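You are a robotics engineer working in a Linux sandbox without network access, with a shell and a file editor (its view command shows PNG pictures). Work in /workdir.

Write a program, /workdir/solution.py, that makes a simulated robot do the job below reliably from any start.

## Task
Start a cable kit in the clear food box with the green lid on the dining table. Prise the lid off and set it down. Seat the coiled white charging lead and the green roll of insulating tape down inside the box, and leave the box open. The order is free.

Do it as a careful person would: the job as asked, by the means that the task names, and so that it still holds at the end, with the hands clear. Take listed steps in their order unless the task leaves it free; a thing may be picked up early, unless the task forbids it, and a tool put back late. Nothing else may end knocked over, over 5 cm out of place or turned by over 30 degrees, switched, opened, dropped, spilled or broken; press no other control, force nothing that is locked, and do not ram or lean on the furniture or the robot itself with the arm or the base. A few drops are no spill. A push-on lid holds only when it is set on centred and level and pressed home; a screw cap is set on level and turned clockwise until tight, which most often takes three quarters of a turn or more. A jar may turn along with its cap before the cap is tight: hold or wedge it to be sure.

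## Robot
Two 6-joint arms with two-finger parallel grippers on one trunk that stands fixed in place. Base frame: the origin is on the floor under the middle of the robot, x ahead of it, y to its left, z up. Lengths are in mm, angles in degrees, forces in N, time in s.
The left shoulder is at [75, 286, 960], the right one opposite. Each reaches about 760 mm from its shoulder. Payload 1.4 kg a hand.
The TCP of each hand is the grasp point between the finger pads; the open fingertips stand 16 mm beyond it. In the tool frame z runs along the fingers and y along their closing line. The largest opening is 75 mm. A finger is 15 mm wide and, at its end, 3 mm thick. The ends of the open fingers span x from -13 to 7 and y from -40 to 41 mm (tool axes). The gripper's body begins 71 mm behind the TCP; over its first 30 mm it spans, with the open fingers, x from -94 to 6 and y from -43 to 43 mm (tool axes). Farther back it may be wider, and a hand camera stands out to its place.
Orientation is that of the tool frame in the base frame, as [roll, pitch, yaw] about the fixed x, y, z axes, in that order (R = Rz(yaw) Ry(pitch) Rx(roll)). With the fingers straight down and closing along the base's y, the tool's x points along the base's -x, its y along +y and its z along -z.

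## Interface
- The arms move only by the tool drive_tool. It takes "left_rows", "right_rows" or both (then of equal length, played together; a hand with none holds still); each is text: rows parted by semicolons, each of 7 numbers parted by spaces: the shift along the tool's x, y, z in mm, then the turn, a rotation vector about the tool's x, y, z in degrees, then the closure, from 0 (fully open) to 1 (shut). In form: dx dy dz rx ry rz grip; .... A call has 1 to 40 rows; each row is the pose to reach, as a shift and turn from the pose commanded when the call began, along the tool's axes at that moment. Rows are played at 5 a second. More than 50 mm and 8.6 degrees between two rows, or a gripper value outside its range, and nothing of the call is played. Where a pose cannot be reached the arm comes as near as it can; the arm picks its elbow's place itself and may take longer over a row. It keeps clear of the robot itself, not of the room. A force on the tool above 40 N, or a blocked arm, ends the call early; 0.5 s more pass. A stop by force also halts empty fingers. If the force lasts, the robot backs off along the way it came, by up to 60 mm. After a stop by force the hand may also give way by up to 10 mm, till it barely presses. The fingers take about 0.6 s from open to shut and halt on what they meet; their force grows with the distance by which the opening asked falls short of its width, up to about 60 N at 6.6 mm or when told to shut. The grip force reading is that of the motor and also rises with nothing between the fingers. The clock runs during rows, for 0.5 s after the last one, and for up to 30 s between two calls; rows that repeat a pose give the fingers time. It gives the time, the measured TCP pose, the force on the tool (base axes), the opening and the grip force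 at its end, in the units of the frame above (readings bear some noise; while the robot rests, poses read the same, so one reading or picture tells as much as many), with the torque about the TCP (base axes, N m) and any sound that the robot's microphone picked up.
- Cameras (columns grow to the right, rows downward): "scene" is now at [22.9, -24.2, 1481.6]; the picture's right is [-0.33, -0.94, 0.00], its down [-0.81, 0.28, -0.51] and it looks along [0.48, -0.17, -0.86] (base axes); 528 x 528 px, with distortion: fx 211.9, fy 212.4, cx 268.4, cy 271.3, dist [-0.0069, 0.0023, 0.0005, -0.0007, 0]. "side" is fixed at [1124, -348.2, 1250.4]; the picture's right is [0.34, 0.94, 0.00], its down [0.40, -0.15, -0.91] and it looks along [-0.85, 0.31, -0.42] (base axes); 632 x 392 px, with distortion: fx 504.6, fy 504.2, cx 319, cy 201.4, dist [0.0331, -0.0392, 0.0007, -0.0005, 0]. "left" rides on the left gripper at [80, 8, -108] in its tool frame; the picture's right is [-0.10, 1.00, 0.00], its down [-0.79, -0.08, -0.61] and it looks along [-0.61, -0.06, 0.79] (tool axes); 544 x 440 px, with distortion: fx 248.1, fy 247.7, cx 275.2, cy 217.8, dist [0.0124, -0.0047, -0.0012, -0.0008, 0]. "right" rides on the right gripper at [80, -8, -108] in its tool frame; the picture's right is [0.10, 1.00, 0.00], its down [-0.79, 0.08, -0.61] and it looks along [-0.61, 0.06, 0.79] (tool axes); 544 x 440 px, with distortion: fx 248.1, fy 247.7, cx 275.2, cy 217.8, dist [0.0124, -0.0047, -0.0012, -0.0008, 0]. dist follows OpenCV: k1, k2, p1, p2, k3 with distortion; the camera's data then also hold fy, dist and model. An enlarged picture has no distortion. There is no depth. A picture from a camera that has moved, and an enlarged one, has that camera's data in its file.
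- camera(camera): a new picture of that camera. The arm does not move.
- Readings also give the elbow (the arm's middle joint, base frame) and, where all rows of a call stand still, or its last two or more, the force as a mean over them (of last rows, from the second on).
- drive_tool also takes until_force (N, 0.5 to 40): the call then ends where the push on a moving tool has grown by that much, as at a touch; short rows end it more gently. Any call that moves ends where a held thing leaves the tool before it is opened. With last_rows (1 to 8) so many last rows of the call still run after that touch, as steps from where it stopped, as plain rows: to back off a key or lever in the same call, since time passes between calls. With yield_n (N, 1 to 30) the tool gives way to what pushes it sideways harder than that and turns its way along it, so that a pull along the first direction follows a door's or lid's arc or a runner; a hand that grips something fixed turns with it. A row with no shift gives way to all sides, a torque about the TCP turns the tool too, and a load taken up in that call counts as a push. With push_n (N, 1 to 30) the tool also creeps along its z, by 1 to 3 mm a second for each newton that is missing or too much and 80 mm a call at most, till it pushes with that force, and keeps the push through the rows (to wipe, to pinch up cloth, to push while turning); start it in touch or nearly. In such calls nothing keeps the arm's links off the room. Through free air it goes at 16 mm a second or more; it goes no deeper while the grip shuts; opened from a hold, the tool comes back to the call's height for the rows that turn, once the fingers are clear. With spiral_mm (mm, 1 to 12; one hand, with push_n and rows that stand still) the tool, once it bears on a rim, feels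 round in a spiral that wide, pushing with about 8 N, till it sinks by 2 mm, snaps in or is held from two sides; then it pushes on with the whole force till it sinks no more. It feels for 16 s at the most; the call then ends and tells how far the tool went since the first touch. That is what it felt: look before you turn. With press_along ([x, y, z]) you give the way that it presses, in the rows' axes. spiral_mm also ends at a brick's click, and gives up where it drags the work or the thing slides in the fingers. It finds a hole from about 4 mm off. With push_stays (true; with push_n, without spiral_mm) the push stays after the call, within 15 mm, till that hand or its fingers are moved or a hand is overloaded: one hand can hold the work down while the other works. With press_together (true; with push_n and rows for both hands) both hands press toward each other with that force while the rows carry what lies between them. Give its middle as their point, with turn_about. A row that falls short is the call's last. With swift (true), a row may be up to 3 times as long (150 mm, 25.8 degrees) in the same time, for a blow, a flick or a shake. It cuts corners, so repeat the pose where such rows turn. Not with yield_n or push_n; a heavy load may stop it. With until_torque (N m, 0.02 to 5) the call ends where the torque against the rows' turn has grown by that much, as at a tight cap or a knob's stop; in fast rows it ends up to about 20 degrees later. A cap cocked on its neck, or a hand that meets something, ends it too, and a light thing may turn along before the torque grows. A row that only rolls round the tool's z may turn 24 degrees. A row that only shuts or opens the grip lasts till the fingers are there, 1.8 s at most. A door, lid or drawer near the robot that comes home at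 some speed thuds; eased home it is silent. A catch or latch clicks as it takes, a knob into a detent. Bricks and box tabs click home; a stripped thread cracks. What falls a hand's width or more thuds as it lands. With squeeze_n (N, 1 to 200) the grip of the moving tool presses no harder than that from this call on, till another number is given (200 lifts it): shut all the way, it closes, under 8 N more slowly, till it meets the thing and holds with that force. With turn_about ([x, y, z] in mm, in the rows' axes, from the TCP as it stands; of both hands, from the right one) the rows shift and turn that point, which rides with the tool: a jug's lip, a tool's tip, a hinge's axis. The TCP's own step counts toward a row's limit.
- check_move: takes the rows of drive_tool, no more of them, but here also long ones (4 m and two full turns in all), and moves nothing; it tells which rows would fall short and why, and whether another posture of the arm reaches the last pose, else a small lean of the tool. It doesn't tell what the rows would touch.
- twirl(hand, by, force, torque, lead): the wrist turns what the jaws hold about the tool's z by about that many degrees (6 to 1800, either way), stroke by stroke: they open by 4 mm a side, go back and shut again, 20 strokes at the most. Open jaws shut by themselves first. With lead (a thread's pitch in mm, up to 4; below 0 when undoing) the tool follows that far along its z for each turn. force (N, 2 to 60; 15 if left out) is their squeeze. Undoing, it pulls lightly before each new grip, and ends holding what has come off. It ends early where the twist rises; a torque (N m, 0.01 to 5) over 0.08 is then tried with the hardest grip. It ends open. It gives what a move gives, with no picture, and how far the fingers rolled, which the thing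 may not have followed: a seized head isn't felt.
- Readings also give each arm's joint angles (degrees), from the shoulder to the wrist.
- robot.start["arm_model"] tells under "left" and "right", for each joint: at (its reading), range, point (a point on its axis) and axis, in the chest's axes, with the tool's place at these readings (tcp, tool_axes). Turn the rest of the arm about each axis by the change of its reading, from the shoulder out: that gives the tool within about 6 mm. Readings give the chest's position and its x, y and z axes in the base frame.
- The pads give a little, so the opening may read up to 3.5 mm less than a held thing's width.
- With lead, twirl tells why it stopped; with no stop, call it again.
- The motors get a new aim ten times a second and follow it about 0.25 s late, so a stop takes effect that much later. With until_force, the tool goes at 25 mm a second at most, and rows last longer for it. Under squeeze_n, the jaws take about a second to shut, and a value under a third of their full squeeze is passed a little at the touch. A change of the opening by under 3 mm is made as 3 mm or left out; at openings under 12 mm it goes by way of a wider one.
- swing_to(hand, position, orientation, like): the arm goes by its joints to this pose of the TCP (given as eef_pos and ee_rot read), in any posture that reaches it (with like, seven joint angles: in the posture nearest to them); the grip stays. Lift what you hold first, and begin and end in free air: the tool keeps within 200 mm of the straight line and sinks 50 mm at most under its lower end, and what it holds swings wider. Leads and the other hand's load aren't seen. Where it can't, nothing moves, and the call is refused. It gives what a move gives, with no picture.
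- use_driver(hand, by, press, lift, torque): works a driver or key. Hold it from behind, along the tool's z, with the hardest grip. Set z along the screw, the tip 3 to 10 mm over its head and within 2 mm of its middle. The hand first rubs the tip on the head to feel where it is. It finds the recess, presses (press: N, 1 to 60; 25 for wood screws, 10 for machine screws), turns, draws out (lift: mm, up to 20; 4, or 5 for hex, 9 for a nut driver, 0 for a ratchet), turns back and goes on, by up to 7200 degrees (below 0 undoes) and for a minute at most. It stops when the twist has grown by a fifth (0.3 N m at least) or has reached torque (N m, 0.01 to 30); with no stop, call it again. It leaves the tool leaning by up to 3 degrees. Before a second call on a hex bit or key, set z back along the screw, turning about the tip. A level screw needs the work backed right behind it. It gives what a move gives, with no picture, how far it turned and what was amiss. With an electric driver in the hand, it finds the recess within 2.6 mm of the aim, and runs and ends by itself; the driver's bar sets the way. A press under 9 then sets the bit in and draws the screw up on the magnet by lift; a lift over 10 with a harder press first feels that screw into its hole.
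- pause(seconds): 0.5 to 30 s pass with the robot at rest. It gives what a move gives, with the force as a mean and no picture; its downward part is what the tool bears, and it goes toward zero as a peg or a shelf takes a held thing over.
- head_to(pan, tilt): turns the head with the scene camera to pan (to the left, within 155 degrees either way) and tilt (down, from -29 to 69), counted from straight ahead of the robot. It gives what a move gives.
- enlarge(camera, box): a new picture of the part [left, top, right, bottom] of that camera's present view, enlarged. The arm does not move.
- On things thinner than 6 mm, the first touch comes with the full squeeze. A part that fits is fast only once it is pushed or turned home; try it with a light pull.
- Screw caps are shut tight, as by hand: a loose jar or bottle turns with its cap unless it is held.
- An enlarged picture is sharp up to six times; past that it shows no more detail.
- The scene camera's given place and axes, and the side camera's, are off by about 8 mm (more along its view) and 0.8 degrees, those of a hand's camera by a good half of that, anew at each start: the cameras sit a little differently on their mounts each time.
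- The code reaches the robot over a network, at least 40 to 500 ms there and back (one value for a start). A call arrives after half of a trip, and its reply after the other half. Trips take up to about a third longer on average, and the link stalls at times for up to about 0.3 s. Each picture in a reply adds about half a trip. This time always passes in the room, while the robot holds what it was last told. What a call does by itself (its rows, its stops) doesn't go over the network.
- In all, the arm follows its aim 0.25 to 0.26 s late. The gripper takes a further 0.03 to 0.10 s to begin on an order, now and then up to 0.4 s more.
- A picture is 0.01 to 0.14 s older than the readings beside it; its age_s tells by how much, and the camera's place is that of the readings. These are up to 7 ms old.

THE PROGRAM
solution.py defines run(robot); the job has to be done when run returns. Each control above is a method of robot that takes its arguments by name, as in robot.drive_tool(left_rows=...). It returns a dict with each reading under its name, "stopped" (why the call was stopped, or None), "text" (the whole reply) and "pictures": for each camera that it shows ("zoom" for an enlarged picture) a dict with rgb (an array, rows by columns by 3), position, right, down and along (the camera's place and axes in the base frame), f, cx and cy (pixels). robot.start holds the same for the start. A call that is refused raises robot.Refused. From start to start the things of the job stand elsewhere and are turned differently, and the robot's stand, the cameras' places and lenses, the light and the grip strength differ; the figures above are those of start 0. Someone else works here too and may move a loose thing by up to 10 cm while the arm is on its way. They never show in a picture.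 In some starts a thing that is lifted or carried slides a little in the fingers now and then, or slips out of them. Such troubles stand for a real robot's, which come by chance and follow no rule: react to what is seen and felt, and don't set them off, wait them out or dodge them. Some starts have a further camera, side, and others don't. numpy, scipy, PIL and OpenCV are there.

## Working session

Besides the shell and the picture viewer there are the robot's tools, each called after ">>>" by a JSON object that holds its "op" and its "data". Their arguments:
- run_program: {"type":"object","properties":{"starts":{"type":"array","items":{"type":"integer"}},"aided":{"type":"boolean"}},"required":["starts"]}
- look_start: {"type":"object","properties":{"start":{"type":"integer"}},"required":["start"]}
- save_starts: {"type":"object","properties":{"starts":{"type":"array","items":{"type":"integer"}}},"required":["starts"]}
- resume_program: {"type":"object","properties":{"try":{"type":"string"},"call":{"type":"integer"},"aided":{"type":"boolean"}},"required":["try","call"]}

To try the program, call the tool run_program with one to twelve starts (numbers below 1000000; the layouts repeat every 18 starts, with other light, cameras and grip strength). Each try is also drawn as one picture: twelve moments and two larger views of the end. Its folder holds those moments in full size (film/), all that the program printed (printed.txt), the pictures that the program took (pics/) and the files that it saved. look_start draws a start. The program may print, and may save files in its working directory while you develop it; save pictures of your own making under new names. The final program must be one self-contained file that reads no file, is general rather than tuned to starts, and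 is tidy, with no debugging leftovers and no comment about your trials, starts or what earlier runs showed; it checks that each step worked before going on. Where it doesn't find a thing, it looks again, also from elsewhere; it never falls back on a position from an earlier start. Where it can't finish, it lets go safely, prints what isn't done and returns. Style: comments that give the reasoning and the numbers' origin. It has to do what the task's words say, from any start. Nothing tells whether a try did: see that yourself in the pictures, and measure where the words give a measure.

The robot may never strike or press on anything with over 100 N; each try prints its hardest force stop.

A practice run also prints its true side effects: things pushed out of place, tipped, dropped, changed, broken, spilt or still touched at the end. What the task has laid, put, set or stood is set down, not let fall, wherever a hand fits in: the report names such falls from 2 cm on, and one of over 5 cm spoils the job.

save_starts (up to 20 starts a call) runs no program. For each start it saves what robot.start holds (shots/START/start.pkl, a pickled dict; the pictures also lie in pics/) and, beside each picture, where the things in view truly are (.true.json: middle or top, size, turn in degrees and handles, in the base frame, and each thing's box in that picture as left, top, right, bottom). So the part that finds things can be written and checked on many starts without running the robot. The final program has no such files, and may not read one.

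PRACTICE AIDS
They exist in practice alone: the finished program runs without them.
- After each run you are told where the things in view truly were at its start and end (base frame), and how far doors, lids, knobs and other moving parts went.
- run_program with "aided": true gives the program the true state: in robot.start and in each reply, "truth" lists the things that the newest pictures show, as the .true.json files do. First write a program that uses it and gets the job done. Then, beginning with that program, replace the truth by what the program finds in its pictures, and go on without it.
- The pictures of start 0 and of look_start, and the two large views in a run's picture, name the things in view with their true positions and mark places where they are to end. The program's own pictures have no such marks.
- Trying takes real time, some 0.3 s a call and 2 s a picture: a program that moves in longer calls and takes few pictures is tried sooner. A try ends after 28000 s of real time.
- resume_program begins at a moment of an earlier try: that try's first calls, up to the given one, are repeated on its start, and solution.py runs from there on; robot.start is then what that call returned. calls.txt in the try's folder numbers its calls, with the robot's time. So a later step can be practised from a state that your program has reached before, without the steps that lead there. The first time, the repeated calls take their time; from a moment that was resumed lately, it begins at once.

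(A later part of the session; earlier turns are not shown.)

```bash
cd /workdir; ls; ls src runs dev; cat b.sh src/b.sh 2>/dev/null; wc -l src/*.py
```

```text
__pycache__
dev
mont.py
pics
runs
shots
solution.py
src
start0
summ.py
dev:
an1.py
an2.py
an3.py
build.sh
cal.py
e1.py
e10.py
e2.py
e3.py
e4.py
e5.py
e6.py
e7.py
e8.py
e9.py
fing.py
fitscale.py
fitshape.py
kin.py
kin2.py
lay.py
lib.py
reach.py
rect.py
sheet.py
stiff.py
tips.py
vis.py

runs:
002_start7
003_start8
004_start0
005_start6
006_start6
007_start6
008_start1
009_start1
010_start8
011_start1
012_start1
013_start1
014_start16
014_start2
014_start5
015_start3
016_start3
017_start3
018_start3
019_start3
020_start3
021_start3
022_start3

src:
10_geometry.py
20_arm.py
30_vision.py
40_calibration.py
50_prise.py
90_debug.py
b.sh
x1.py
x2.py
x3.py
#!/bin/bash
# b.sh [experiment]: with an argument, adds the debug layer and that experiment
cd /workdir/src; if [ -z "$1" ]; then cat [1-8]*.py > ../solution.py; else cat [1-8]*.py 90_debug.py $1 > ../solution.py; fi; python3 -m py_compile ../solution.py
  102 src/10_geometry.py
  204 src/20_arm.py
  160 src/30_vision.py
  130 src/40_calibration.py
   84 src/50_prise.py
   73 src/90_debug.py
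   12 src/x1.py
   41 src/x2.py
   28 src/x3.py
  834 total
```

```bash
cd /workdir/src; cat 10_geometry.py 20_arm.py
```

```text
"""Opens the food box, lays its lid on the table and seats the coiled lead and the tape in the box.

Lengths are in mm, angles in degrees, forces in N. A pose is a pair (position, matrix of axes).
"""
import itertools

import cv2
import numpy as np
from scipy import ndimage
from scipy.optimize import least_squares
from scipy.spatial import ConvexHull
from scipy.spatial.transform import Rotation

UP = np.array([0.0, 0.0, 1.0])
WIDEST = 75.0  # the largest opening of a hand


class Trouble(Exception):
    """A step cannot be finished."""


# ---------------------------------------------------------------- geometry

def turn(vector):
    """The matrix of a rotation vector."""
    return cv2.Rodrigues(np.radians(np.asarray(vector, float)))[0]


def turn_of(matrix):
    """The rotation vector of a matrix."""
    return np.degrees(Rotation.from_matrix(matrix).as_rotvec())


def length(vector):
    return float(np.linalg.norm(vector))


def unit(vector):
    return np.asarray(vector, float) / length(vector)


def level(heading):
    """The level unit vector of a heading."""
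    return turn(UP * heading)[:, 0]


def heading_of(vector):
    return float(np.degrees(np.arctan2(vector[1], vector[0])))


def wrapped(angle, period=360):
    return (angle + period / 2) % period - period / 2


def aim(heading, pitch, roll=0):
    """Tool axes with the fingers along a heading and pitched down; unrolled, they close level."""
    return turn(UP * heading) @ turn([0, 90 + pitch, 0]) @ turn(UP * roll)


def placed(pose, points):
    """Points given in the frame of a pose, in the frame that the pose is given in."""
    return pose[0] + np.asarray(points, float) @ pose[1].T


def within(pose, points):
    """The inverse of placed."""
    return (np.asarray(points, float) - pose[0]) @ pose[1]


def chain(outer, inner):
    return placed(outer, inner[0]), outer[1] @ inner[1]


def lying(x, y, z, yaw):
    """The pose of a thing that lies level."""
    return np.array([x, y, z], float), turn(UP * yaw)


def yaw_of(pose):
    return heading_of(pose[1][:, 0])


def tilt_of(pose):
    return float(np.degrees(np.arccos(np.clip(pose[1][2, 2], -1, 1))))


def ring(a, b, z, power=2.0, count=72):
    """Points of the level curve |x/a|^power + |y/b|^power = 1."""
    angles = np.arange(count) * 2 * np.pi / count
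    c, s = np.cos(angles), np.sin(angles)
    radius = (abs(c) ** power + abs(s) ** power) ** (-1 / power)
    return np.c_[a * radius * c, b * radius * s, np.full(count, float(z))]


# The things' shapes, measured in pictures. The lid's frame is at the middle of its top, x along it.
LID_A, LID_B, LID_THICK, SQUARENESS = 92.1, 67.6, 9.0, 4.9
LID = np.r_[ring(LID_A - 1, LID_B - 1, 0, SQUARENESS), ring(LID_A, LID_B, -1, SQUARENESS),
            ring(LID_A, LID_B, -8.5, SQUARENESS)]
SHUT_HEIGHT = 73.0  # the top of the shut box over the table
USUAL_TABLE = 760.0  # a dining table's height: a first guess, which the calibration refines


# ---------------------------------------------------------------- arms

# The joints' springs in N m per radian, from how far the tool yields to a known push.
JOINT_SPRING = np.array([80, 80, 80, 10, 10, 10.0])
JOINT_MARGIN = 3.0  # targets keep this far from the joints' ends, which leaves room for corrections
MM_PER_DEGREE = 3.0  # weighs a turn against a shift where a pose is not fully in reach


class Arm:
    """One arm. Its joints truly stand at their readings plus `offset`, which calibration finds."""

    def __init__(self, start, side):
        model = start["arm_model"][side]
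        chest = np.array(start["chest position"], float), np.array(start["chest axes"], float).T
        self.side, self.sign = side, 1 if side == "left" else -1
        self.real = [i for i, axis in enumerate(model["axis"]) if length(axis) > 0.5]
        self.zero = np.array(model["at"], float)[self.real]
        self.low, self.high = np.array(model["range"], float)[self.real].T
        self.points = placed(chest, model["point"])[self.real]
        self.axes = np.array([unit(chest[1] @ model["axis"][i]) for i in self.real])
        self.tool = placed(chest, model["tcp"]), chest[1] @ Rotation.from_matrix(
            np.array(model["tool_axes"], float).T).as_matrix()
        self.offset = np.zeros(6)
        self.mount = np.zeros(3)  # the hand camera's true place less its given one, in tool axes
        self.read(start)
        self.command, self.gap_command = self.q.copy(), self.gap

    def read(self, reply):
        side = self.side
        self.reading = (np.array(reply[side + "_eef_pos"], float),
                        Rotation.from_euler("xyz", reply[side + "_ee_rot"], degrees=True).as_matrix())
        self.gap = reply[side + "_finger_gap"]
        # The pose is given more finely than the angles, so the angles are taken from it.
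        angles = np.array(reply[side + "_joint angles"], float)[self.real]
        self.q = self.solve(self.reading, angles, np.zeros(6), -5)[0]

    def forward(self, q):
        """The tool's pose at these angles, and its shift and turn per radian of each joint."""
        R, shift, points, axes = np.eye(3), np.zeros(3), [], []
        for point, axis, angle in zip(self.points, self.axes, q - self.zero):
            points.append(R @ point + shift)
            axes.append(R @ axis)
            step = turn(axis * angle)
            shift, R = shift + R @ (point - step @ point), R @ step
        pose = chain((shift, R), self.tool)
        return pose, np.r_[np.cross(axes, pose[0] - np.array(points)).T, np.transpose(axes)]

    def solve(self, pose, q, offset, margin):
        """Damped Newton steps to the angles that come nearest to a pose; gives them and the miss."""
        low, high = self.low + margin, self.high - margin
        q = np.clip(q, low, high)
        for _ in range(40):
            (p, R), J = self.forward(q + offset)
            error = np.r_[pose[0] - p, turn_of(pose[1] @ R.T) * MM_PER_DEGREE]
            J = np.r_[np.radians(J[:3]), J[3:] * MM_PER_DEGREE]
            free = np.ones(6)
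            for _ in range(2):  # the second pass leaves out the joints that press on their ends
                A = J * free
                step = np.linalg.solve(A.T @ A + 0.01 * np.eye(6), A.T @ error)
                free = free * ~(((q <= low) & (step < 0)) | ((q >= high) & (step > 0)))
            if abs(step).max() < 0.005:
                break
            q = np.clip(q + step * min(1, 20 / abs(step).max()), low, high)
        return q, length(error)

    def angles(self, pose, near=None):
        """The readings at which the tool truly has a pose, or comes nearest to it."""
        return self.solve(pose, self.q if near is None else near, self.offset, JOINT_MARGIN)[0]

    def reaches(self, pose):
        return self.solve(pose, self.zero, self.offset, JOINT_MARGIN)[1] < 0.5

    def pose_at(self, q):
        return self.forward(q + self.offset)[0]

    @property
    def pose(self):
        return self.pose_at(self.q)

    def line(self, pose, speed):
        """Angles along the straight way from the present command to a pose, one set for each row."""
        p, R = self.pose_at(self.command)
        shift, spin = pose[0] - p, turn_of(pose[1] @ R.T)
        count = int(max(length(shift) / speed, length(spin) / min(7, speed / 3))) + 1
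        path = [self.command]
        for part in np.arange(1, count + 1) / count:
            path.append(self.angles((p + shift * part, turn(spin * part) @ R), path[-1]))
        return path

    def pressing(self, pose, force, point):
        """The command at which the springs hold the tool at a pose while its point pushes so."""
        q = self.angles(pose)
        (_, R), J = self.forward(q + self.offset)
        torque = (J[:3].T @ force + J[3:].T @ np.cross(R @ point, force)) / 1000
        return q + np.degrees(torque / JOINT_SPRING)

    def row(self, q, origin):
        p, R = self.forward(q)[0]
        return np.r_[within(origin, p), turn_of(origin[1].T @ R)]

    def rows(self, path):
        """The rows of drive_tool for angles along a way."""
        origin = self.forward(self.command)[0]
        grip = float(np.clip(1 - self.gap_command / WIDEST, 0, 1))
        return "; ".join(" ".join(f"{v:.3f}" for v in [*self.row(q, origin), grip]) for q in path)

    def row_sized(self, a, b):
        """Whether the step between two sets of angles is within a row's 50 mm and 8.6 degrees."""
        step = self.row(b, self.forward(a)[0])
        return length(step[:3]) < 47 and length(step[3:]) < 8.2


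def resampled(path, count):
    """That many evenly spread steps along a way, without its beginning."""
    path = np.array(path)
    at = np.arange(1, count + 1) * (len(path) - 1) / count
    return np.array([np.interp(at, np.arange(len(path)), column) for column in path.T]).T


class Body:
    """Both arms and the cameras, in the terms of the calibrated room."""

    def __init__(self, robot):
        self.robot = robot
        self.left, self.right = self.arms = [Arm(robot.start, side) for side in ("left", "right")]
        self.head_error = np.zeros(6)  # the scene camera's true shift and turn from its given pose
        self.table = USUAL_TABLE
        self.sounds = ""

    def call(self, name, **arguments):
        reply = getattr(self.robot, name)(**arguments)
        self.sounds += str(reply.get("heard") or "")
        if "left_eef_pos" in reply:
            for arm in self.arms:
                arm.read(reply)
        return reply

    def play(self, paths, hold=0, **options):
        """Drives arms along ways of angles, together. False if the robot stopped by itself."""
        paths = {arm: np.clip(path, arm.low + 0.5, arm.high - 0.5) for arm, path in paths.items()}
        count = max(len(path) for path in paths.values()) - 1
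        while True:
            steps = {arm: resampled(path, count) for arm, path in paths.items()}
            if all(arm.row_sized(a, b) for arm, path in steps.items()
                   for a, b in zip([paths[arm][0], *path], path)):
                break
            count += 1 + count // 4
        steps = {arm: np.r_[path, np.repeat(path[-1:], hold, 0)] for arm, path in steps.items()}
        for first in range(0, count + hold, 40):
            part = {arm: path[first:first + 40] for arm, path in steps.items()}
            reply = self.call("drive_tool", **options,
                              **{arm.side + "_rows": arm.rows(path) for arm, path in part.items()})
            for arm, path in part.items():
                arm.command = arm.q.copy() if reply["stopped"] else path[-1]
            if reply["stopped"]:
                return False
        return True

    def go(self, targets, speed=30, exact=False):
        """Moves tools straight to poses, `speed` mm a row. Friction leaves a tool some millimetres
        short; with `exact`, what is missing is added to the command, twice at the most."""
        if not self.play({arm: arm.line(pose, speed) for arm, pose in targets.items()}):
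            raise Trouble("an arm met something on its way")
        goals = {arm: arm.command.copy() for arm in targets}
        for _ in range(2 if exact else 0):
            off = {arm: q for arm, q in goals.items() if length(arm.pose_at(q)[0] - arm.pose[0]) > 1.5}
            if off:
                self.ease({arm: arm.command + q - arm.q for arm, q in off.items()})

    def ease(self, commands, rows=2, hold=1):
        """Moves the commands to other angles, joint by joint."""
        paths = {arm: np.linspace(arm.command, q, rows + 1) for arm, q in commands.items()}
        if not self.play(paths, hold):
            raise Trouble("an arm met something on its way")

    def shift(self, arm, by, **how):
        """Moves a tool by that much from where it is."""
        self.go({arm: (arm.pose[0] + by, arm.pose[1])}, **how)

    def grip(self, gaps, squeeze=200):
        """Sets the fingers' openings with the arms at rest."""
        for arm, gap in gaps.items():
            arm.gap_command = gap
        self.play({arm: [arm.command] * 2 for arm in gaps}, hold=2, squeeze_n=squeeze)

    def look(self, arm=None, box=None):
        """A new view from a hand's camera or, with no arm, the head's; with a box, enlarged."""
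        name = arm.side if arm else "scene"
        if box is None:
            picture = self.call("camera", camera=name)["pictures"][name]
        else:
            picture = self.call("enlarge", camera=name, box=[int(v) for v in box])["pictures"]["zoom"]
        return View(self, picture, arm)

    def look_closely(self, view, point, radius):
        """An enlarged view of that much around a point, from the camera that took a whole view."""
        height, width = view.rgb.shape[:2]
        # An enlargement is sharp up to six times.
        part = np.clip(2 * radius * view.focal / length(point - view.pose[0]) / height, 1 / 6, 1)
        half = np.array([width, height]) * part / 2
        middle = np.clip(view.pixels(point), half, [width, height] - half)
        return self.look(view.arm, [*(middle - half), *(middle + half)])
```

```bash
cd /workdir/src; cat 30_vision.py 40_calibration.py
```

```text
# ---------------------------------------------------------------- pictures

FINE = 248.0  # a hand camera's focal length: misfits are counted in its pixels


class View:
    """A picture with its camera's place, which follows later changes of the calibration."""

    def __init__(self, body, picture, arm):
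        self.body, self.arm, self.rgb, self.focal = body, arm, picture["rgb"], picture["f"]
        self.matrix = np.array([[picture["f"], 0, picture["cx"]],
                                [0, picture.get("fy", picture["f"]), picture["cy"]], [0, 0, 1.0]])
        self.distortion = np.array(picture.get("dist", [0] * 5), float)
        axes = np.array([picture["right"], picture["down"], picture["along"]], float).T
        self.given = np.array(picture["position"], float), Rotation.from_matrix(axes).as_matrix()
        if arm:
            self.q = arm.q.copy()
            self.on_tool = within(arm.reading, self.given[0]), arm.reading[1].T @ self.given[1]

    @property
    def pose(self):
        if self.arm:
            return chain(self.arm.pose_at(self.q), (self.on_tool[0] + self.arm.mount, self.on_tool[1]))
        error = self.body.head_error
        return self.given[0] + error[:3], turn(error[3:]) @ self.given[1]

    def pixels(self, points):
        """Where points of the room show. Those beside or behind the camera land outside the picture."""
        local = within(self.pose, points)
        flat = np.clip(local[..., :2] / np.maximum(local[..., 2:], 1e-3), -2.5, 2.5).reshape(-1, 2)
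        x, y = flat.T
        k1, k2, p1, p2, k3 = self.distortion[:5]
        r2 = np.minimum(x * x + y * y, 3.0)
        radial = 1 + r2 * (k1 + r2 * (k2 + r2 * k3))
        bent = np.c_[x * radial + 2 * p1 * x * y + p2 * (r2 + 2 * x * x),
                     y * radial + 2 * p2 * x * y + p1 * (r2 + 2 * y * y), np.ones_like(x)]
        return (bent @ self.matrix.T)[:, :2].reshape(local.shape[:-1] + (2,))

    def slopes(self, pixels):
        """The rays of pixels, as x / z and y / z in the camera's axes."""
        pixels = np.asarray(pixels, np.float64).reshape(-1, 1, 2)
        return cv2.undistortPoints(pixels, self.matrix, self.distortion).reshape(-1, 2)

    def shows(self, points, border=3):
        pixels = self.pixels(points)
        return ((pixels >= border) & (pixels < np.array(self.rgb.shape[1::-1]) - border)).all(-1)

    def plan(self, middle, reach, grain):
        """The picture laid on the level plane through a point: the colours, the points they belong
        to, and which of them are in the picture."""
        steps = np.arange(-reach, reach + grain / 2, grain)
        points = middle + np.stack([*np.meshgrid(steps, steps), np.zeros((len(steps),) * 2)], -1)
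        colours = cv2.remap(self.rgb, self.pixels(points).astype(np.float32), None, cv2.INTER_LINEAR)
        return colours, points, self.shows(points, 1)


def blobs(mask, least):
    """The connected parts of a mask with at least that many pixels, the largest first."""
    count, labels, stats, _ = cv2.connectedComponentsWithStats(mask.astype(np.uint8))
    order = 1 + np.argsort(-stats[1:, cv2.CC_STAT_AREA])
    return [labels == i for i in order if stats[i, cv2.CC_STAT_AREA] >= least]


def green(rgb):
    """Where green outweighs both other colours. The 25 keeps the grain of dark parts from counting."""
    smooth = cv2.GaussianBlur(rgb.astype(np.float32), (0, 0), 0.7)
    excess = (smooth[..., 1] - np.maximum(smooth[..., 0], smooth[..., 2])) / (smooth[..., 1] + 25)
    return cv2.morphologyEx((excess > 0.07).astype(np.uint8), cv2.MORPH_OPEN, np.ones((3, 3)))


def border_points(rgb, mask):
    """Points of a blob's outer border, set to a fraction of a pixel where the colour is half way.
    Stretches along something black are left out: there a finger hides the true border."""
    contours, _ = cv2.findContours(mask.astype(np.uint8), cv2.RETR_EXTERNAL, cv2.CHAIN_APPROX_NONE)
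    points = max(contours, key=len)[:, 0].astype(float)
    smooth = ndimage.gaussian_filter1d(points, 2.5, axis=0, mode="wrap")
    along = np.roll(smooth, -1, 0) - np.roll(smooth, 1, 0)
    outward = along[:, ::-1] * [-1, 1] / (np.linalg.norm(along, axis=1, keepdims=True) + 1e-9)
    keep = ((points > 5) & (points < np.array(mask.shape[::-1]) - 6)).all(1)
    keep &= np.arange(len(points)) % max(2, len(points) // 200) == 0
    points, outward = points[keep], outward[keep]
    if not len(points):
        return points
    steps = np.arange(-3.5, 4.6, 0.5)
    across = (points[:, None] + steps[:, None] * outward[:, None]).astype(np.float32)
    colours = cv2.remap(rgb.astype(np.float32), across, None, cv2.INTER_LINEAR)
    inner, outer = colours[:, :3].mean(1, keepdims=True), colours[:, -3:].mean(1, keepdims=True)
    change = outer - inner
    outside = np.clip(((colours - inner) * change).sum(-1) / ((change ** 2).sum(-1) + 1e-6), 0, 1)
    points = points + (steps[-1] + 0.25 - outside.sum(1, keepdims=True) * 0.5) * outward
    return points[outer[:, 0].max(1) > 75]


def outline_misfit(camera, points, slopes):
    """How far rays pass outside the outline of a convex thing, in pixels of a hand camera."""
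    local = within(camera, points)
    local = local[local[:, 2] > 8]
    if len(local) < 20:
        return np.full(len(slopes), FINE)
    sides = ConvexHull(local[:, :2] / local[:, 2:], qhull_options="QJ").equations
    return (slopes @ sides[:, :2].T + sides[:, 2]).max(1) * FINE


def green_border(view, points):
    """The rays to the border of the green that lies nearest to where a thing is expected."""
    expected = np.zeros(view.rgb.shape[:2], np.uint8)
    cv2.fillConvexPoly(expected, cv2.convexHull(view.pixels(points).astype(np.int32)), 1)
    away = ndimage.distance_transform_edt(1 - expected)
    parts = blobs(green(view.rgb), max(40, expected.sum() / 30))[:5]
    far = [np.median(away[part]) for part in parts]
    border = [border_points(view.rgb, part) for part, d in zip(parts, far) if d < min(far) + 10]
    border = np.concatenate(border) if border else []
    return view.slopes(border) if len(border) >= 20 else None


def robust_fit(misfit, spread, scales=(8, 3, 1, 0.4)):
    """The changes that make most misfits small, each change being expected within its spread.
    The misfits that count are narrowed down step by step, so that stray points drop out."""
    def residuals(x, scale):
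        d = misfit(x)
        return np.r_[0.5 * np.sign(d) * scale * np.sqrt(np.log1p((d / scale) ** 2)), x / spread]
    x = np.zeros(len(spread))
    for scale in scales:
        x = least_squares(residuals, x, args=(scale * 2,), x_scale=spread, max_nfev=20).x
    return x


def fit_green(view, shape, guess, spread, pivot=None):
    """Fits a convex green thing to its outline, beginning at a guess; `spread` tells how far that
    may be off in shift and in turn about a pivot. Gives the pose and the rays that agree, or None."""
    slopes = green_border(view, placed(guess, shape))
    if slopes is None:
        return None
    camera, pivot = view.pose, guess[0] if pivot is None else pivot

    def moved(x):
        spin = turn(x[3:])
        return pivot + spin @ (guess[0] - pivot) + x[:3], spin @ guess[1]

    def misfit(x):
        return outline_misfit(camera, placed(moved(x), shape), slopes)

    x = robust_fit(misfit, np.array(spread, float))
    agree = abs(misfit(x)) < max(0.4, min(1.2, 1.5 * FINE / view.focal))
    return (moved(x), slopes[agree]) if agree.sum() >= max(20, 0.4 * len(slopes)) else None


def lid_in_plan(view, middle, reach, height):
    """A rough pose of the lid, if a green patch of its size lies at that height near a point."""
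    grain = 3.0
    colours, points, _ = view.plan(np.r_[middle[:2], height - 4], reach, grain)
    for part in blobs(green(colours), 0.5 * 4 * LID_A * LID_B / grain ** 2):
        (x, y), (a, b), angle = cv2.minAreaRect(points[part][:, :2].astype(np.float32))
        if a < b:
            a, b, angle = b, a, angle + 90
        if abs(a - 2 * LID_A) < 30 and abs(b - 2 * LID_B) < 30:
            return lying(x, y, height, wrapped(angle, 180))
    return None


# ---------------------------------------------------------------- calibration

# The corner of a fingertip that its camera sees as the finger's apex, with the hand wide open.
APEX = np.array([4.0, 39.0, 16.0])
FINGER_BOX = [170, 120, 380, 290]  # the part of a hand's picture that holds both tips
WORK_MIDDLE = np.array([550.0, 0.0, 0.0])  # the middle of what both arms reach on a table


def finger_apexes(wide, shut, expected):
    """The pixels of the fingertips, from what changes between a wide and a shut hand."""
    a, b = (np.log(cv2.GaussianBlur(view.rgb.astype(np.float32), (0, 0), 1) + 20) for view in (wide, shut))
    # The exposure changes too: it is read off the background above the tips, where not burnt out.
    background = np.maximum(a, b).max(2) < np.log(250)
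    background[len(background) * 2 // 3:] = False
    exposure = np.median((a - b)[background], axis=0) if background.any() else 0
    changed = (np.linalg.norm(a - b - exposure, axis=2) > 0.45).astype(np.uint8)
    changed = cv2.morphologyEx(changed, cv2.MORPH_OPEN, np.ones((3, 3)))
    zoom, apexes = wide.focal / FINE, []
    for u, v in expected:
        left, top = int(max(u - 28 * zoom, 0)), int(max(v - 30 * zoom, 0))
        parts = blobs(changed[top:int(v + 30 * zoom), left:int(u + 28 * zoom)], 30)
        if not parts:
            return None
        rows, columns = np.nonzero(parts[0])
        apexes.append([left + columns[rows < rows.min() + 2 * zoom].mean(), top + rows.min()])
    return np.array(apexes)


def calibrate_mounts(body, arms):
    """Finds where each hand's camera truly sits from how it sees its own fingertips.
    Gives the arms for which the tips did not show clearly."""
    body.grip({arm: WIDEST for arm in arms})
    wide = {arm: body.look(arm, FINGER_BOX) for arm in arms}
    body.grip({arm: 0 for arm in arms})
    unsure = []
    for arm in arms:
        shut = body.look(arm, FINGER_BOX)
        tips = placed(arm.pose, APEX * [[1, -1, 1], [1, 0, 1], [1, 1, 1]])
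        arm.mount = np.zeros(3)
        found = finger_apexes(wide[arm], shut, shut.pixels(tips))
        if found is not None:
            fit = least_squares(lambda d: (shut.pixels(tips - arm.pose[1] @ d) - found).ravel(), np.zeros(3))
            # The stated error is about 5 mm, and a good fit misses by a pixel of the whole picture.
            if length(fit.x) < 22 and abs(fit.fun).max() < 1.5 * shut.focal / FINE:
                arm.mount = fit.x
                continue
        unsure.append(arm)
    body.grip({arm: WIDEST for arm in arms})
    return unsure


def viewing(arm, point, heading, slope, distance, roll=0):
    """The pose that shows a point to a hand's camera from that direction and distance, in the open
    part of the picture: 17 degrees from the tool's z, between the picture's edge and the fingers."""
    sight = aim(heading, slope, roll)
    axes = sight @ turn([0, 17, 0])
    return point - distance * sight[:, 2] - axes @ [80, 8 * arm.sign, -108], axes


def stand_back(body, arms=None):
    """Takes hands up and out to the sides, where they hide none of the table from the head."""
    arms = arms or body.arms
    height = body.table + 230
    low = {arm: (np.r_[arm.pose[0][:2], height - 60], arm.pose[1]) for arm in arms
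           if arm.pose[0][2] < height - 80}
    if low:
        body.go(low)
    body.go({arm: (np.array([340, 410 * arm.sign, height]), aim(-30 * arm.sign, 55)) for arm in arms}, 40)


def find_lid(body, height):
    """The lid as the head sees it, lying level with its top at that height: pose, rays and view."""
    whole = body.look()
    rough = lid_in_plan(whole, WORK_MIDDLE, 520, height)
    if rough is None:
        return None
    view = body.look_closely(whole, rough[0], 130)
    fit = fit_green(view, LID, rough, [20, 20, 0.1, 0.01, 0.01, 10])
    return fit and (*fit, view)


def adjust(body, lid, sightings):
    """Finds the joints' offsets, the head camera's error and the lid's true place together, so that
    all sightings of the level lid agree. Gives the lid and the worst sighting's misfit."""
    def apply(x):
        body.left.offset, body.right.offset, body.head_error = x[:6], x[6:12], x[12:18]
        return lying(*(lid[0] + x[18:21]), yaw_of(lid) + x[21])

    def misfits(x):
        points = placed(apply(x), LID)
        return [outline_misfit(view.pose, points, rays[::3]) for view, rays in sightings]

    # The stated errors: some degrees at the wrists, 8 mm and 0.8 degrees for the head's camera.
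    spread = np.array([1.5, 1.5, 1.5, 3, 3, 3] * 2 + [8] * 3 + [0.8] * 3 + [25, 25, 4, 3])
    # The joints' play moves whole outlines by a pixel or two, so each counts as a few points only.
    weights = [(0.5 if view.arm else 4.0) * np.sqrt(30 / len(rays)) for view, rays in sightings]
    fit = least_squares(lambda x: np.concatenate([w * d for w, d in zip(weights, misfits(x))] + [x / spread]),
                        np.zeros(22), x_scale=spread, max_nfev=25)
    worst = max(np.sqrt(np.mean(d ** 2)) for d in misfits(fit.x))
    return apply(fit.x), worst


def calibrate(body):
    """Each hand looks at the shut lid from four sides. Gives the lid's pose."""
    stand_back(body)
    for _ in range(3):
        seen = find_lid(body, body.table + SHUT_HEIGHT)
        if seen is None:
            raise Trouble("the green lid is nowhere to be seen")
        lid, rays, view = seen
        sightings = [(view, rays)]
        for heading, slope, distance, roll in ((65, 28, 380, 0), (55, 25, 290, 50),
                                               (35, 45, 370, -15), (55, 42, 340, 20)):
            body.go({arm: viewing(arm, lid[0] + [0, 35 * arm.sign, 0], -heading * arm.sign, slope,
                                  distance, -roll * arm.sign) for arm in body.arms}, 40)
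            for arm in body.arms:
                view = body.look(arm)
                fit = fit_green(view, LID, lid, [15] * 3 + [5] * 3, arm.pose[0])
                if fit:
                    sightings.append((view, fit[1]))
        lid, worst = adjust(body, lid, sightings)
        stand_back(body)
        # Outlines that cannot be made to agree mean that the box was moved in between.
        if worst < 4 and all(sum(view.arm is arm for view, _ in sightings) >= 3 for arm in body.arms):
            body.table = lid[0][2] - SHUT_HEIGHT
            return lid
        body.left.offset = body.right.offset = body.head_error = np.zeros(6)
    raise Trouble("the hands' cameras do not agree on where the lid is")
```

```bash
cd /workdir/src; cat 50_prise.py 90_debug.py x2.py x3.py; cat ../dev/an3.py
```

```text
# ---------------------------------------------------------------- prising the lid

# The box is too light to stay down when its lid is lifted, and too wide for a hand. So one hand
# sets its lower fingertip on the wall and its upper one under the lid's skirt, and opens. The
# other hand backs the box from the far side, which gives the lower fingertip its friction.
SKIRT = 5.0  # how far the lid stands out over the wall
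SPREAD_GAP = 10.0  # the opening at which the spreading hand comes in
TIP_CORNER = np.array([7.0, 0.0, 16.0])  # the fingertips' corner on the camera's side
BACKING_POINT = np.array([-20.0, 0.0, 1.0])  # on the fingers' slanted edges


def facing(lid):
    """The lid's frame, turned by quarters till its x points ahead, and its half width along y."""
    quarters = round(yaw_of(lid) / 90)
    return (lid[0], lid[1] @ turn(UP * -90 * quarters)), LID_A if quarters % 2 else LID_B


def spreader_axes(sign, heading, pitch, lead=8):
    """Tool axes at the left (+1) or right wall, and the direction from the upper tip to the lower.
    The lower tip is nearer to the wall by `lead` degrees, so that it alone bears on it."""
    z = aim(-heading * sign, pitch)[:, 2]
    inward = np.array([0, -sign, 0.0])
    across = inward - z * (z @ inward)
    along_wall = unit(np.cross(z, across))
    along_wall *= -np.sign(along_wall[2])
    lean = np.arcsin(np.sin(np.radians(lead)) / length(across))
    down = along_wall * np.cos(lean) + unit(across) * np.sin(lean)
    return np.c_[np.cross(down * sign, z), down * sign, z], down


def lid_from_hand(body, arm, lid):
    """The lid's pose as one hand sees it nearby, which takes out what calibration leaves over."""
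    fit = fit_green(body.look(arm), LID, lid, [4] * 3 + [1.5] * 3, arm.pose[0])
    return fit[0] if fit else lid


def prise(body, lid, spreader, backer, force, slant, depth=14):
    """One go at the lid. True if its seal was heard to pop."""
    axes, down = spreader_axes(spreader.sign, *slant)
    upper_tip = TIP_CORNER - [0, spreader.sign * (SPREAD_GAP / 2 + 3), 0]
    lower_tip = upper_tip * [1, -1, 1]
    back_axes = aim(-90 * backer.sign, 42)
    seen = {spreader: lid, backer: lid}

    def stand(out, up):
        (front, half), (back, _) = facing(seen[spreader]), facing(seen[backer])
        tip = np.array([0, spreader.sign * (half - SKIRT + 2 + out), up - depth])
        edge = np.array([-5, backer.sign * (half + out), up - 3])
        return {spreader: chain(front, (tip - axes @ upper_tip, axes)),
                backer: chain(back, (edge - back_axes @ BACKING_POINT, back_axes))}

    spreader.gap_command, backer.gap_command = SPREAD_GAP, 66
    body.go(stand(50, 70), 40)
    for out, up in ((25, 20), (10, 0)):
        seen = {arm: lid_from_hand(body, arm, seen[arm]) for arm in seen}
        body.go(stand(out, up), 15, exact=True)
    seen[spreader] = lid_from_hand(body, spreader, seen[spreader])
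    body.go(stand(2, 0), 5, exact=True)
    touch = stand(-2, 0)
    inward = facing(lid)[0][1][:, 1] * -spreader.sign

    def clamp(push, gap):
        # The hand rises by half of what it opens, so that the lower tip stays where it is. The
        # backer bears higher up than that tip, and leans down a little to keep the box from tipping.
        p, R = touch[spreader]
        p = p - R @ axes.T @ down * (gap - SPREAD_GAP) / 2
        return {spreader: spreader.pressing((p, R), inward * push - 2 * UP, lower_tip),
                backer: backer.pressing(touch[backer], -inward * push - UP * push / 4, BACKING_POINT)}

    body.ease(clamp(force, SPREAD_GAP), rows=14, hold=2)
    lid_from_hand(body, spreader, seen[spreader])
    body.sounds = ""
    for gap in (14, 18, 22, 26, 31, 36):
        spreader.gap_command = gap
        body.ease(clamp(force, gap), rows=1, hold=2)
        if "pop" in body.sounds:
            break
    lid_from_hand(body, spreader, seen[spreader])
    body.ease(clamp(0, gap), rows=10)
    body.go({arm: (arm.pose[0] + [0, 25 * arm.sign, 0], arm.pose[1]) for arm in seen}, 5)
    body.go(stand(50, 70), 20)
    return "pop" in body.sounds


# ---- debug layer
import pickle,sys,time
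np.set_printoptions(precision=1,suppress=True,linewidth=170)
class Dbg: truth=None; n=0; verbose=True; log=[]; body=None; snaps={}
def thing(n):
    t=[t for t in Dbg.truth if t['name']==n and 'centre' in t and t['centre'][0]<790]
    return t[0] if t else Dbg.known.get(n)
Dbg.known={}; Dbg.said={}
def tr():
    if not Dbg.truth: return ''
    o=[]
    for n,k in (('food box','box'),('lid','lid'),('coiled charging lead','coil'),('insulating tape','tape')):
        t=thing(n)
        if t:
            s=f"{k} {[int(round(v)) for v in t['centre']]} y{t['yaw']:.0f} t{t['tilt']}"
            if Dbg.said.get(k)!=s: o.append(s)
            Dbg.said[k]=s; Dbg.known[n]=t
    return ' | '.join(o)
_call=Body.call
def call(self,name,**a):
    r=_call(self,name,**a); Dbg.n+=1; Dbg.body=self
    if r.get('truth'): Dbg.truth=r['truth']
    t=tr()
    if name=='drive_tool' and (Dbg.verbose or (t and Dbg.verbose is not None) or r.get('heard') or r['stopped']):
        s=' ; '.join(f"{arm.side[0]} {arm.pose[0]} F{np.array(r[arm.side+'_wrist_force']).round().astype(int)} g{arm.gap:.0f}" for arm in self.arms if arm.side+'_rows' in a)
        print(f'[{Dbg.n}]',s,r['stopped'] or '',r.get('heard') or '',t)
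    elif t and Dbg.verbose is not None: print(f'[{Dbg.n}]',name,t)
    if 'short' in r['text'] or 'reach' in r['text']: print('   TEXT',r['text'][:300])
    if Dbg.n-1 in Dbg.snaps or True:
        pass
    return r
Body.call=call
def state(b): return dict(table=b.table,head=b.head_error.copy(),arms=[(a.offset.copy(),a.mount.copy(),a.command.copy(),a.gap_command) for a in b.arms])
_play=Body.play
def play(self,*a,**k):
    r=_play(self,*a,**k); Dbg.snaps[Dbg.n]=state(self); return r
Body.play=play
_look=Body.look
def look(self,arm=None,box=None):
    v=_look(self,arm,box); v.n=Dbg.n; Dbg.snaps[Dbg.n]=state(self)
    Dbg.log.append(dict(n=Dbg.n,side=arm and arm.side,box=box,rgb=cv2.imencode('.png',v.rgb)[1],matrix=v.matrix,dist=v.distortion,pose=v.pose,hand=arm and arm.pose,gap=arm and arm.gap,
        truth={n:thing(n) for n in ('food box','lid','coiled charging lead','insulating tape')} if Dbg.truth else None,tag=sys._getframe(2 if sys._getframe(1).f_code.co_name=='look_closely' else 1).f_code.co_name,table=self.table))
    return v
Body.look=look
_fit=fit_green
def fit_green(view,shape,guess,spread,pivot=None):
    f=_fit(view,shape,guess,spread,pivot)
    if Dbg.verbose:
        if f: print('   fit',getattr(view,'n',''),view.arm and view.arm.side[0],len(f[1]),f[0][0],'d',f[0][0]-guess[0],'rot',turn_of(f[0][1]),*(('tool',within(f[0],view.arm.pose[0]),'y',(f[0][1].T@view.arm.pose[1][:,1]*100).round()) if view.arm else ()))
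        else: print('   fit',getattr(view,'n',''),'NONE')
    return f
_adjust=adjust
def adjust(body,lid,s):
    t=time.process_time(); r=_adjust(body,lid,s); print('adjust',len(s),r[0][0],round(yaw_of(r[0]),1),'worst %.2f'%r[1],body.left.offset,body.right.offset,body.head_error,body.left.mount,body.right.mount,'%.1fs'%(time.process_time()-t)); return r
def side(body,X,w=90):
    p=Dbg.start['pictures']['side']; d=np.array(X,float)-p['position']; z=d@p['along']; u,v=p['cx']+p['f']*(d@p['right'])/z,p['cy']+p['f']*(d@p['down'])/z
    h=w*392/632; u=np.clip(u,w,632-w); v=np.clip(v,h,392-h)
    body.call('enlarge',camera='side',box=[int(u-w),int(v-h),int(u+w),int(v+h)])
def begin(robot,resume=None):
    Dbg.truth=robot.start.get('truth'); Dbg.start=robot.start
    if resume:
        run,n=resume; st,snaps=pickle.load(open(f'/workdir/runs/{run}/state.pkl','rb')); Dbg.start=st
        class R: start={**st,**{k:v for k,v in robot.start.items() if k not in('arm_model','chest position','chest axes')}}
        body=Body(R); body.robot=robot; s=snaps[max(k for k in snaps if k<=n)]; Dbg.n=n; Dbg.snaps={k:v for k,v in snaps.items() if k<=n}
        body.table=s['table']; body.head_error=s['head']
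        for a,(o,m,c,g) in zip(body.arms,s['arms']): a.offset,a.mount,a.command,a.gap_command=o,m,c,g
    else: body=Body(robot)
    print(tr()); return body
def finish():
    st=dict(Dbg.start); st['pictures']={k:{a:b for a,b in p.items() if a!='rgb'} for k,p in st['pictures'].items()}
    pickle.dump((st,Dbg.snaps),open('state.pkl','wb')); pickle.dump(Dbg.log,open('views.pkl','wb'))
def true_pose(n,dz=0):
    t=thing(n); return lying(*(np.array(t['centre'],float)+[0,0,dz]),t['yaw'])
GRID=[(h,p,l,16) for h,p in ((32,29),(40,22),(48,15)) for l in (9,7)]
def run(robot):
    body=begin(robot,('015_start3',35)); S,B=body.left,body.right; sg=S.sign
    try:
        Dbg.verbose=None
        seen={S:lying(521.6,-47.9,833.9,0),B:lying(522.3,-49.9,834,0)}; t0=true_pose('lid')
        for h,p,lead,N in GRID:
          try:
            t=true_pose('lid'); L={a:(v[0]+t[0]-t0[0],t0[1]) for a,v in seen.items()}
            axes,down=spreader_axes(sg,h,p,lead); back=aim(90*sg,42)
            up_tip=TIP_CORNER-[0,8*sg,0]; low=TIP_CORNER+[0,8*sg,0]
            def stand(out,up=0): return {S:chain(L[S],(np.array([5,sg*(62.5+out),up-11])-axes@up_tip,axes)),B:chain(L[B],(np.array([0,-sg*(67.6+out),up-3])-back@BACKING_POINT,back))}
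            S.gap_command=10; B.gap_command=66
            body.go(stand(25,20),30); body.go(stand(12),10,exact=True); body.go(stand(2),5,exact=True); T=stand(-1)
            inward=-sg*t0[1][:,1]; trim={S:0,B:0}
            def cmd(N,fz): return {S:S.pressing(T[S],inward*N+UP*(fz+.1*N),low)+trim[S],B:B.pressing(T[B],-inward*N-UP*N/5,BACKING_POINT)+trim[B]}
            for n in (N/3,N*2/3,N,N):
                body.ease(cmd(n,0),3,1)
                for a in T:
                    want=(T[a][0]+inward*((a.pose[0]-T[a][0])@inward),T[a][1]); trim[a]=trim[a]+a.angles(want)-a.q
            body.ease(cmd(N,0),2,1)
            body.sounds=''
            t=true_pose('lid'); F=(seen[S][0]+t[0]-t0[0],t[1]); d=[0,sg*(S.gap/2+3),0]
            f=fit_green(body.look(S),LID,F,[6]*3+[3]*3,S.pose[0]); f=f[0] if f else F
            o=f"{h} {p} lead {lead} N {N}: cam up {within(f,placed(S.pose,TIP_CORNER-d))} low {within(f,placed(S.pose,TIP_CORNER+d))} lead cam {np.degrees(np.arcsin(-(f[1].T@S.pose[1])[1,1])):.1f} yaw {thing('lid')['yaw']}"
            for g,fz in ((15,1),(20,2),(26,3),(32,4),(38,5)):
                S.gap_command=g; body.ease(cmd(N,fz),1,2); d=[0,sg*(S.gap/2+3),0]; f=(fit_green(body.look(S),LID,f,[6]*3+[3]*3,S.pose[0]) or (f,))[0]; u=within(f,placed(S.pose,TIP_CORNER-d))
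                o+=f" | {g} {u[1]:.1f},{u[2]:.0f}/{within(f,placed(S.pose,TIP_CORNER+d))[2]:.0f} z{S.pose[0][2]:.0f} b{thing('food box')['centre'][2]:.0f} t{thing('food box')['tilt']},{thing('lid')['tilt']} {body.sounds}"
                if body.sounds: break
            print(o)
            popped=body.sounds
            S.gap_command=10; trim={S:0,B:0}; body.ease(cmd(0,0),8); body.go(stand(20),5)
            if popped: break
            if popped:
                print('   lid rests',thing('lid')['centre'],thing('lid')['tilt'],'box',thing('food box')['centre'])
                body.go(stand(50,70),30); t=true_pose('lid'); c=seen[B][0]+t[0]-t0[0]; R=aim(25,70); B.gap_command=50
                body.go({B:(c+[0,0,50],R)}); P=(c-R[:,2]*16,R); body.go({B:P},10); body.sounds=''
                body.ease({B:B.pressing(P,np.array([0,0,-28.]),np.array([0,0,16.]))},12,3); print('   pressed',body.sounds,thing('lid')['centre'])
                body.ease({B:B.angles(P)},8); body.go({B:(c+[0,0,50],R)}); body.go(stand(50,70),30)
          except Trouble as e: print(h,p,lead,e)
    finally: finish()
GRID=[(48,15,9),(58,32,8),(55,20,9),(44,15,9),(40,22,9),(66,36,7)]
def run(robot):
    body=begin(robot,('015_start3',35)); S,B=body.left,body.right; sg=S.sign; N=14
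    try:
        Dbg.verbose=None
        seen={S:lying(521.6,-47.9,833.9,0),B:lying(522.3,-49.9,834,0)}; t0=true_pose('lid')
        for h,p,lead in GRID:
          try:
            t=true_pose('lid'); L={a:(v[0]+t[0]-t0[0],t0[1]) for a,v in seen.items()}
            axes,down=spreader_axes(sg,h,p,lead); back=aim(90*sg,42)
            up_tip=TIP_CORNER-[0,8*sg,0]; low=TIP_CORNER+[0,8*sg,0]
            def stand(out,up=0): return {S:chain(L[S],(np.array([-15,sg*(62.5+out),up-12])-axes@up_tip,axes)),B:chain(L[B],(np.array([-20,-sg*(67.6+out),up-3])-back@BACKING_POINT,back))}
            S.gap_command=10; B.gap_command=66
            body.go(stand(25,20),30); body.go(stand(12),10,exact=True); o=[]
            for dz in (-10,-20,-30,-40):
                body.go({S:stand(12,dz)[S]},5); o.append(round(within(L[S],placed(S.pose,up_tip))[2],1))
            print(h,p,'table: upper tip z',o)
            body.go(stand(12,10),10); body.go(stand(12),10,exact=True)
            body.go(stand(2),5,exact=True); T=stand(-1)
            inward=-sg*t0[1][:,1]; trim={S:0,B:0}
            def cmd(N,f): return {S:S.pressing(T[S],inward*N+UP*(.1*N)+f,low)+trim[S],B:B.pressing(T[B],-inward*N-UP*N/5,BACKING_POINT)+trim[B]}
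            body.ease(cmd(N,np.zeros(3)),9,1); o=[]
            for f in ([0,0,0],[-2,0,0],[-4,0,0],[-6,0,0],[0,0,0],[0,0,-2],[0,0,-4],[0,0,-6]):
                body.ease(cmd(N,np.array(f)),3,0); t=true_pose('lid'); o.append(within((seen[S][0]+t[0]-t0[0],t[1]),placed(S.pose,low))[[0,2]].round().astype(int).tolist())
            print('   low tip',o,body.sounds,thing('lid')['yaw'])
            body.ease(cmd(0,np.zeros(3)),8); body.go(stand(20),5)
          except Trouble as e: print(h,p,lead,e,o)
    finally: finish()
exec(open('lib.py').read());exec(open('vis.py').read());exec(open('kin2.py').read())
def cloud(g,sg=1):
    P=[]
    for z in np.arange(16,-63,-6.):
        x0=np.interp(-z,[-16,15,40,48,62],[-7,-34,-62,-90,-90]); t=3+(16-z)*19/80
        for x in np.linspace(x0,7,6):
            for y in (g/2,g/2+t): P+=[(x,y,z),(x,-y,z)]
    for x in np.linspace(-94,6,6):
        for y in (-43,43):
            for z in (-71,-101): P.append((x,y,z))
    for z in (-101,-135,-170,-200):
        for a in np.arange(12)*np.pi/6: P.append((-44+33*np.cos(a),33*np.sin(a),z))
    return np.array(P)
for h in (30,36,42,48,55,65):
    for p in (5,10,15,20,25,30):
        R,u=wall_pose(1,h,p,8); g=10
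        tl=R@[7,0,16]-u*(g/2+3)
        P=cloud(g)@R.T-tl+[0,64,60]
        e=R@np.array([0,-19/80,-1.]) ; slope=np.degrees(np.arctan2(e[2],e[1]))
        low=P[P[:,2]<25]; c=R@[80,8,-118]-tl+[0,64,60]
        print(h,p,'slope %.0f'%slope,'u',u*100,'min z %.0f'%P[:,2].min(),'low x/y',(low[:,:2].min(0).round(),low[:,:2].max(0).round()) if len(low) else '','cam',c.round())
```

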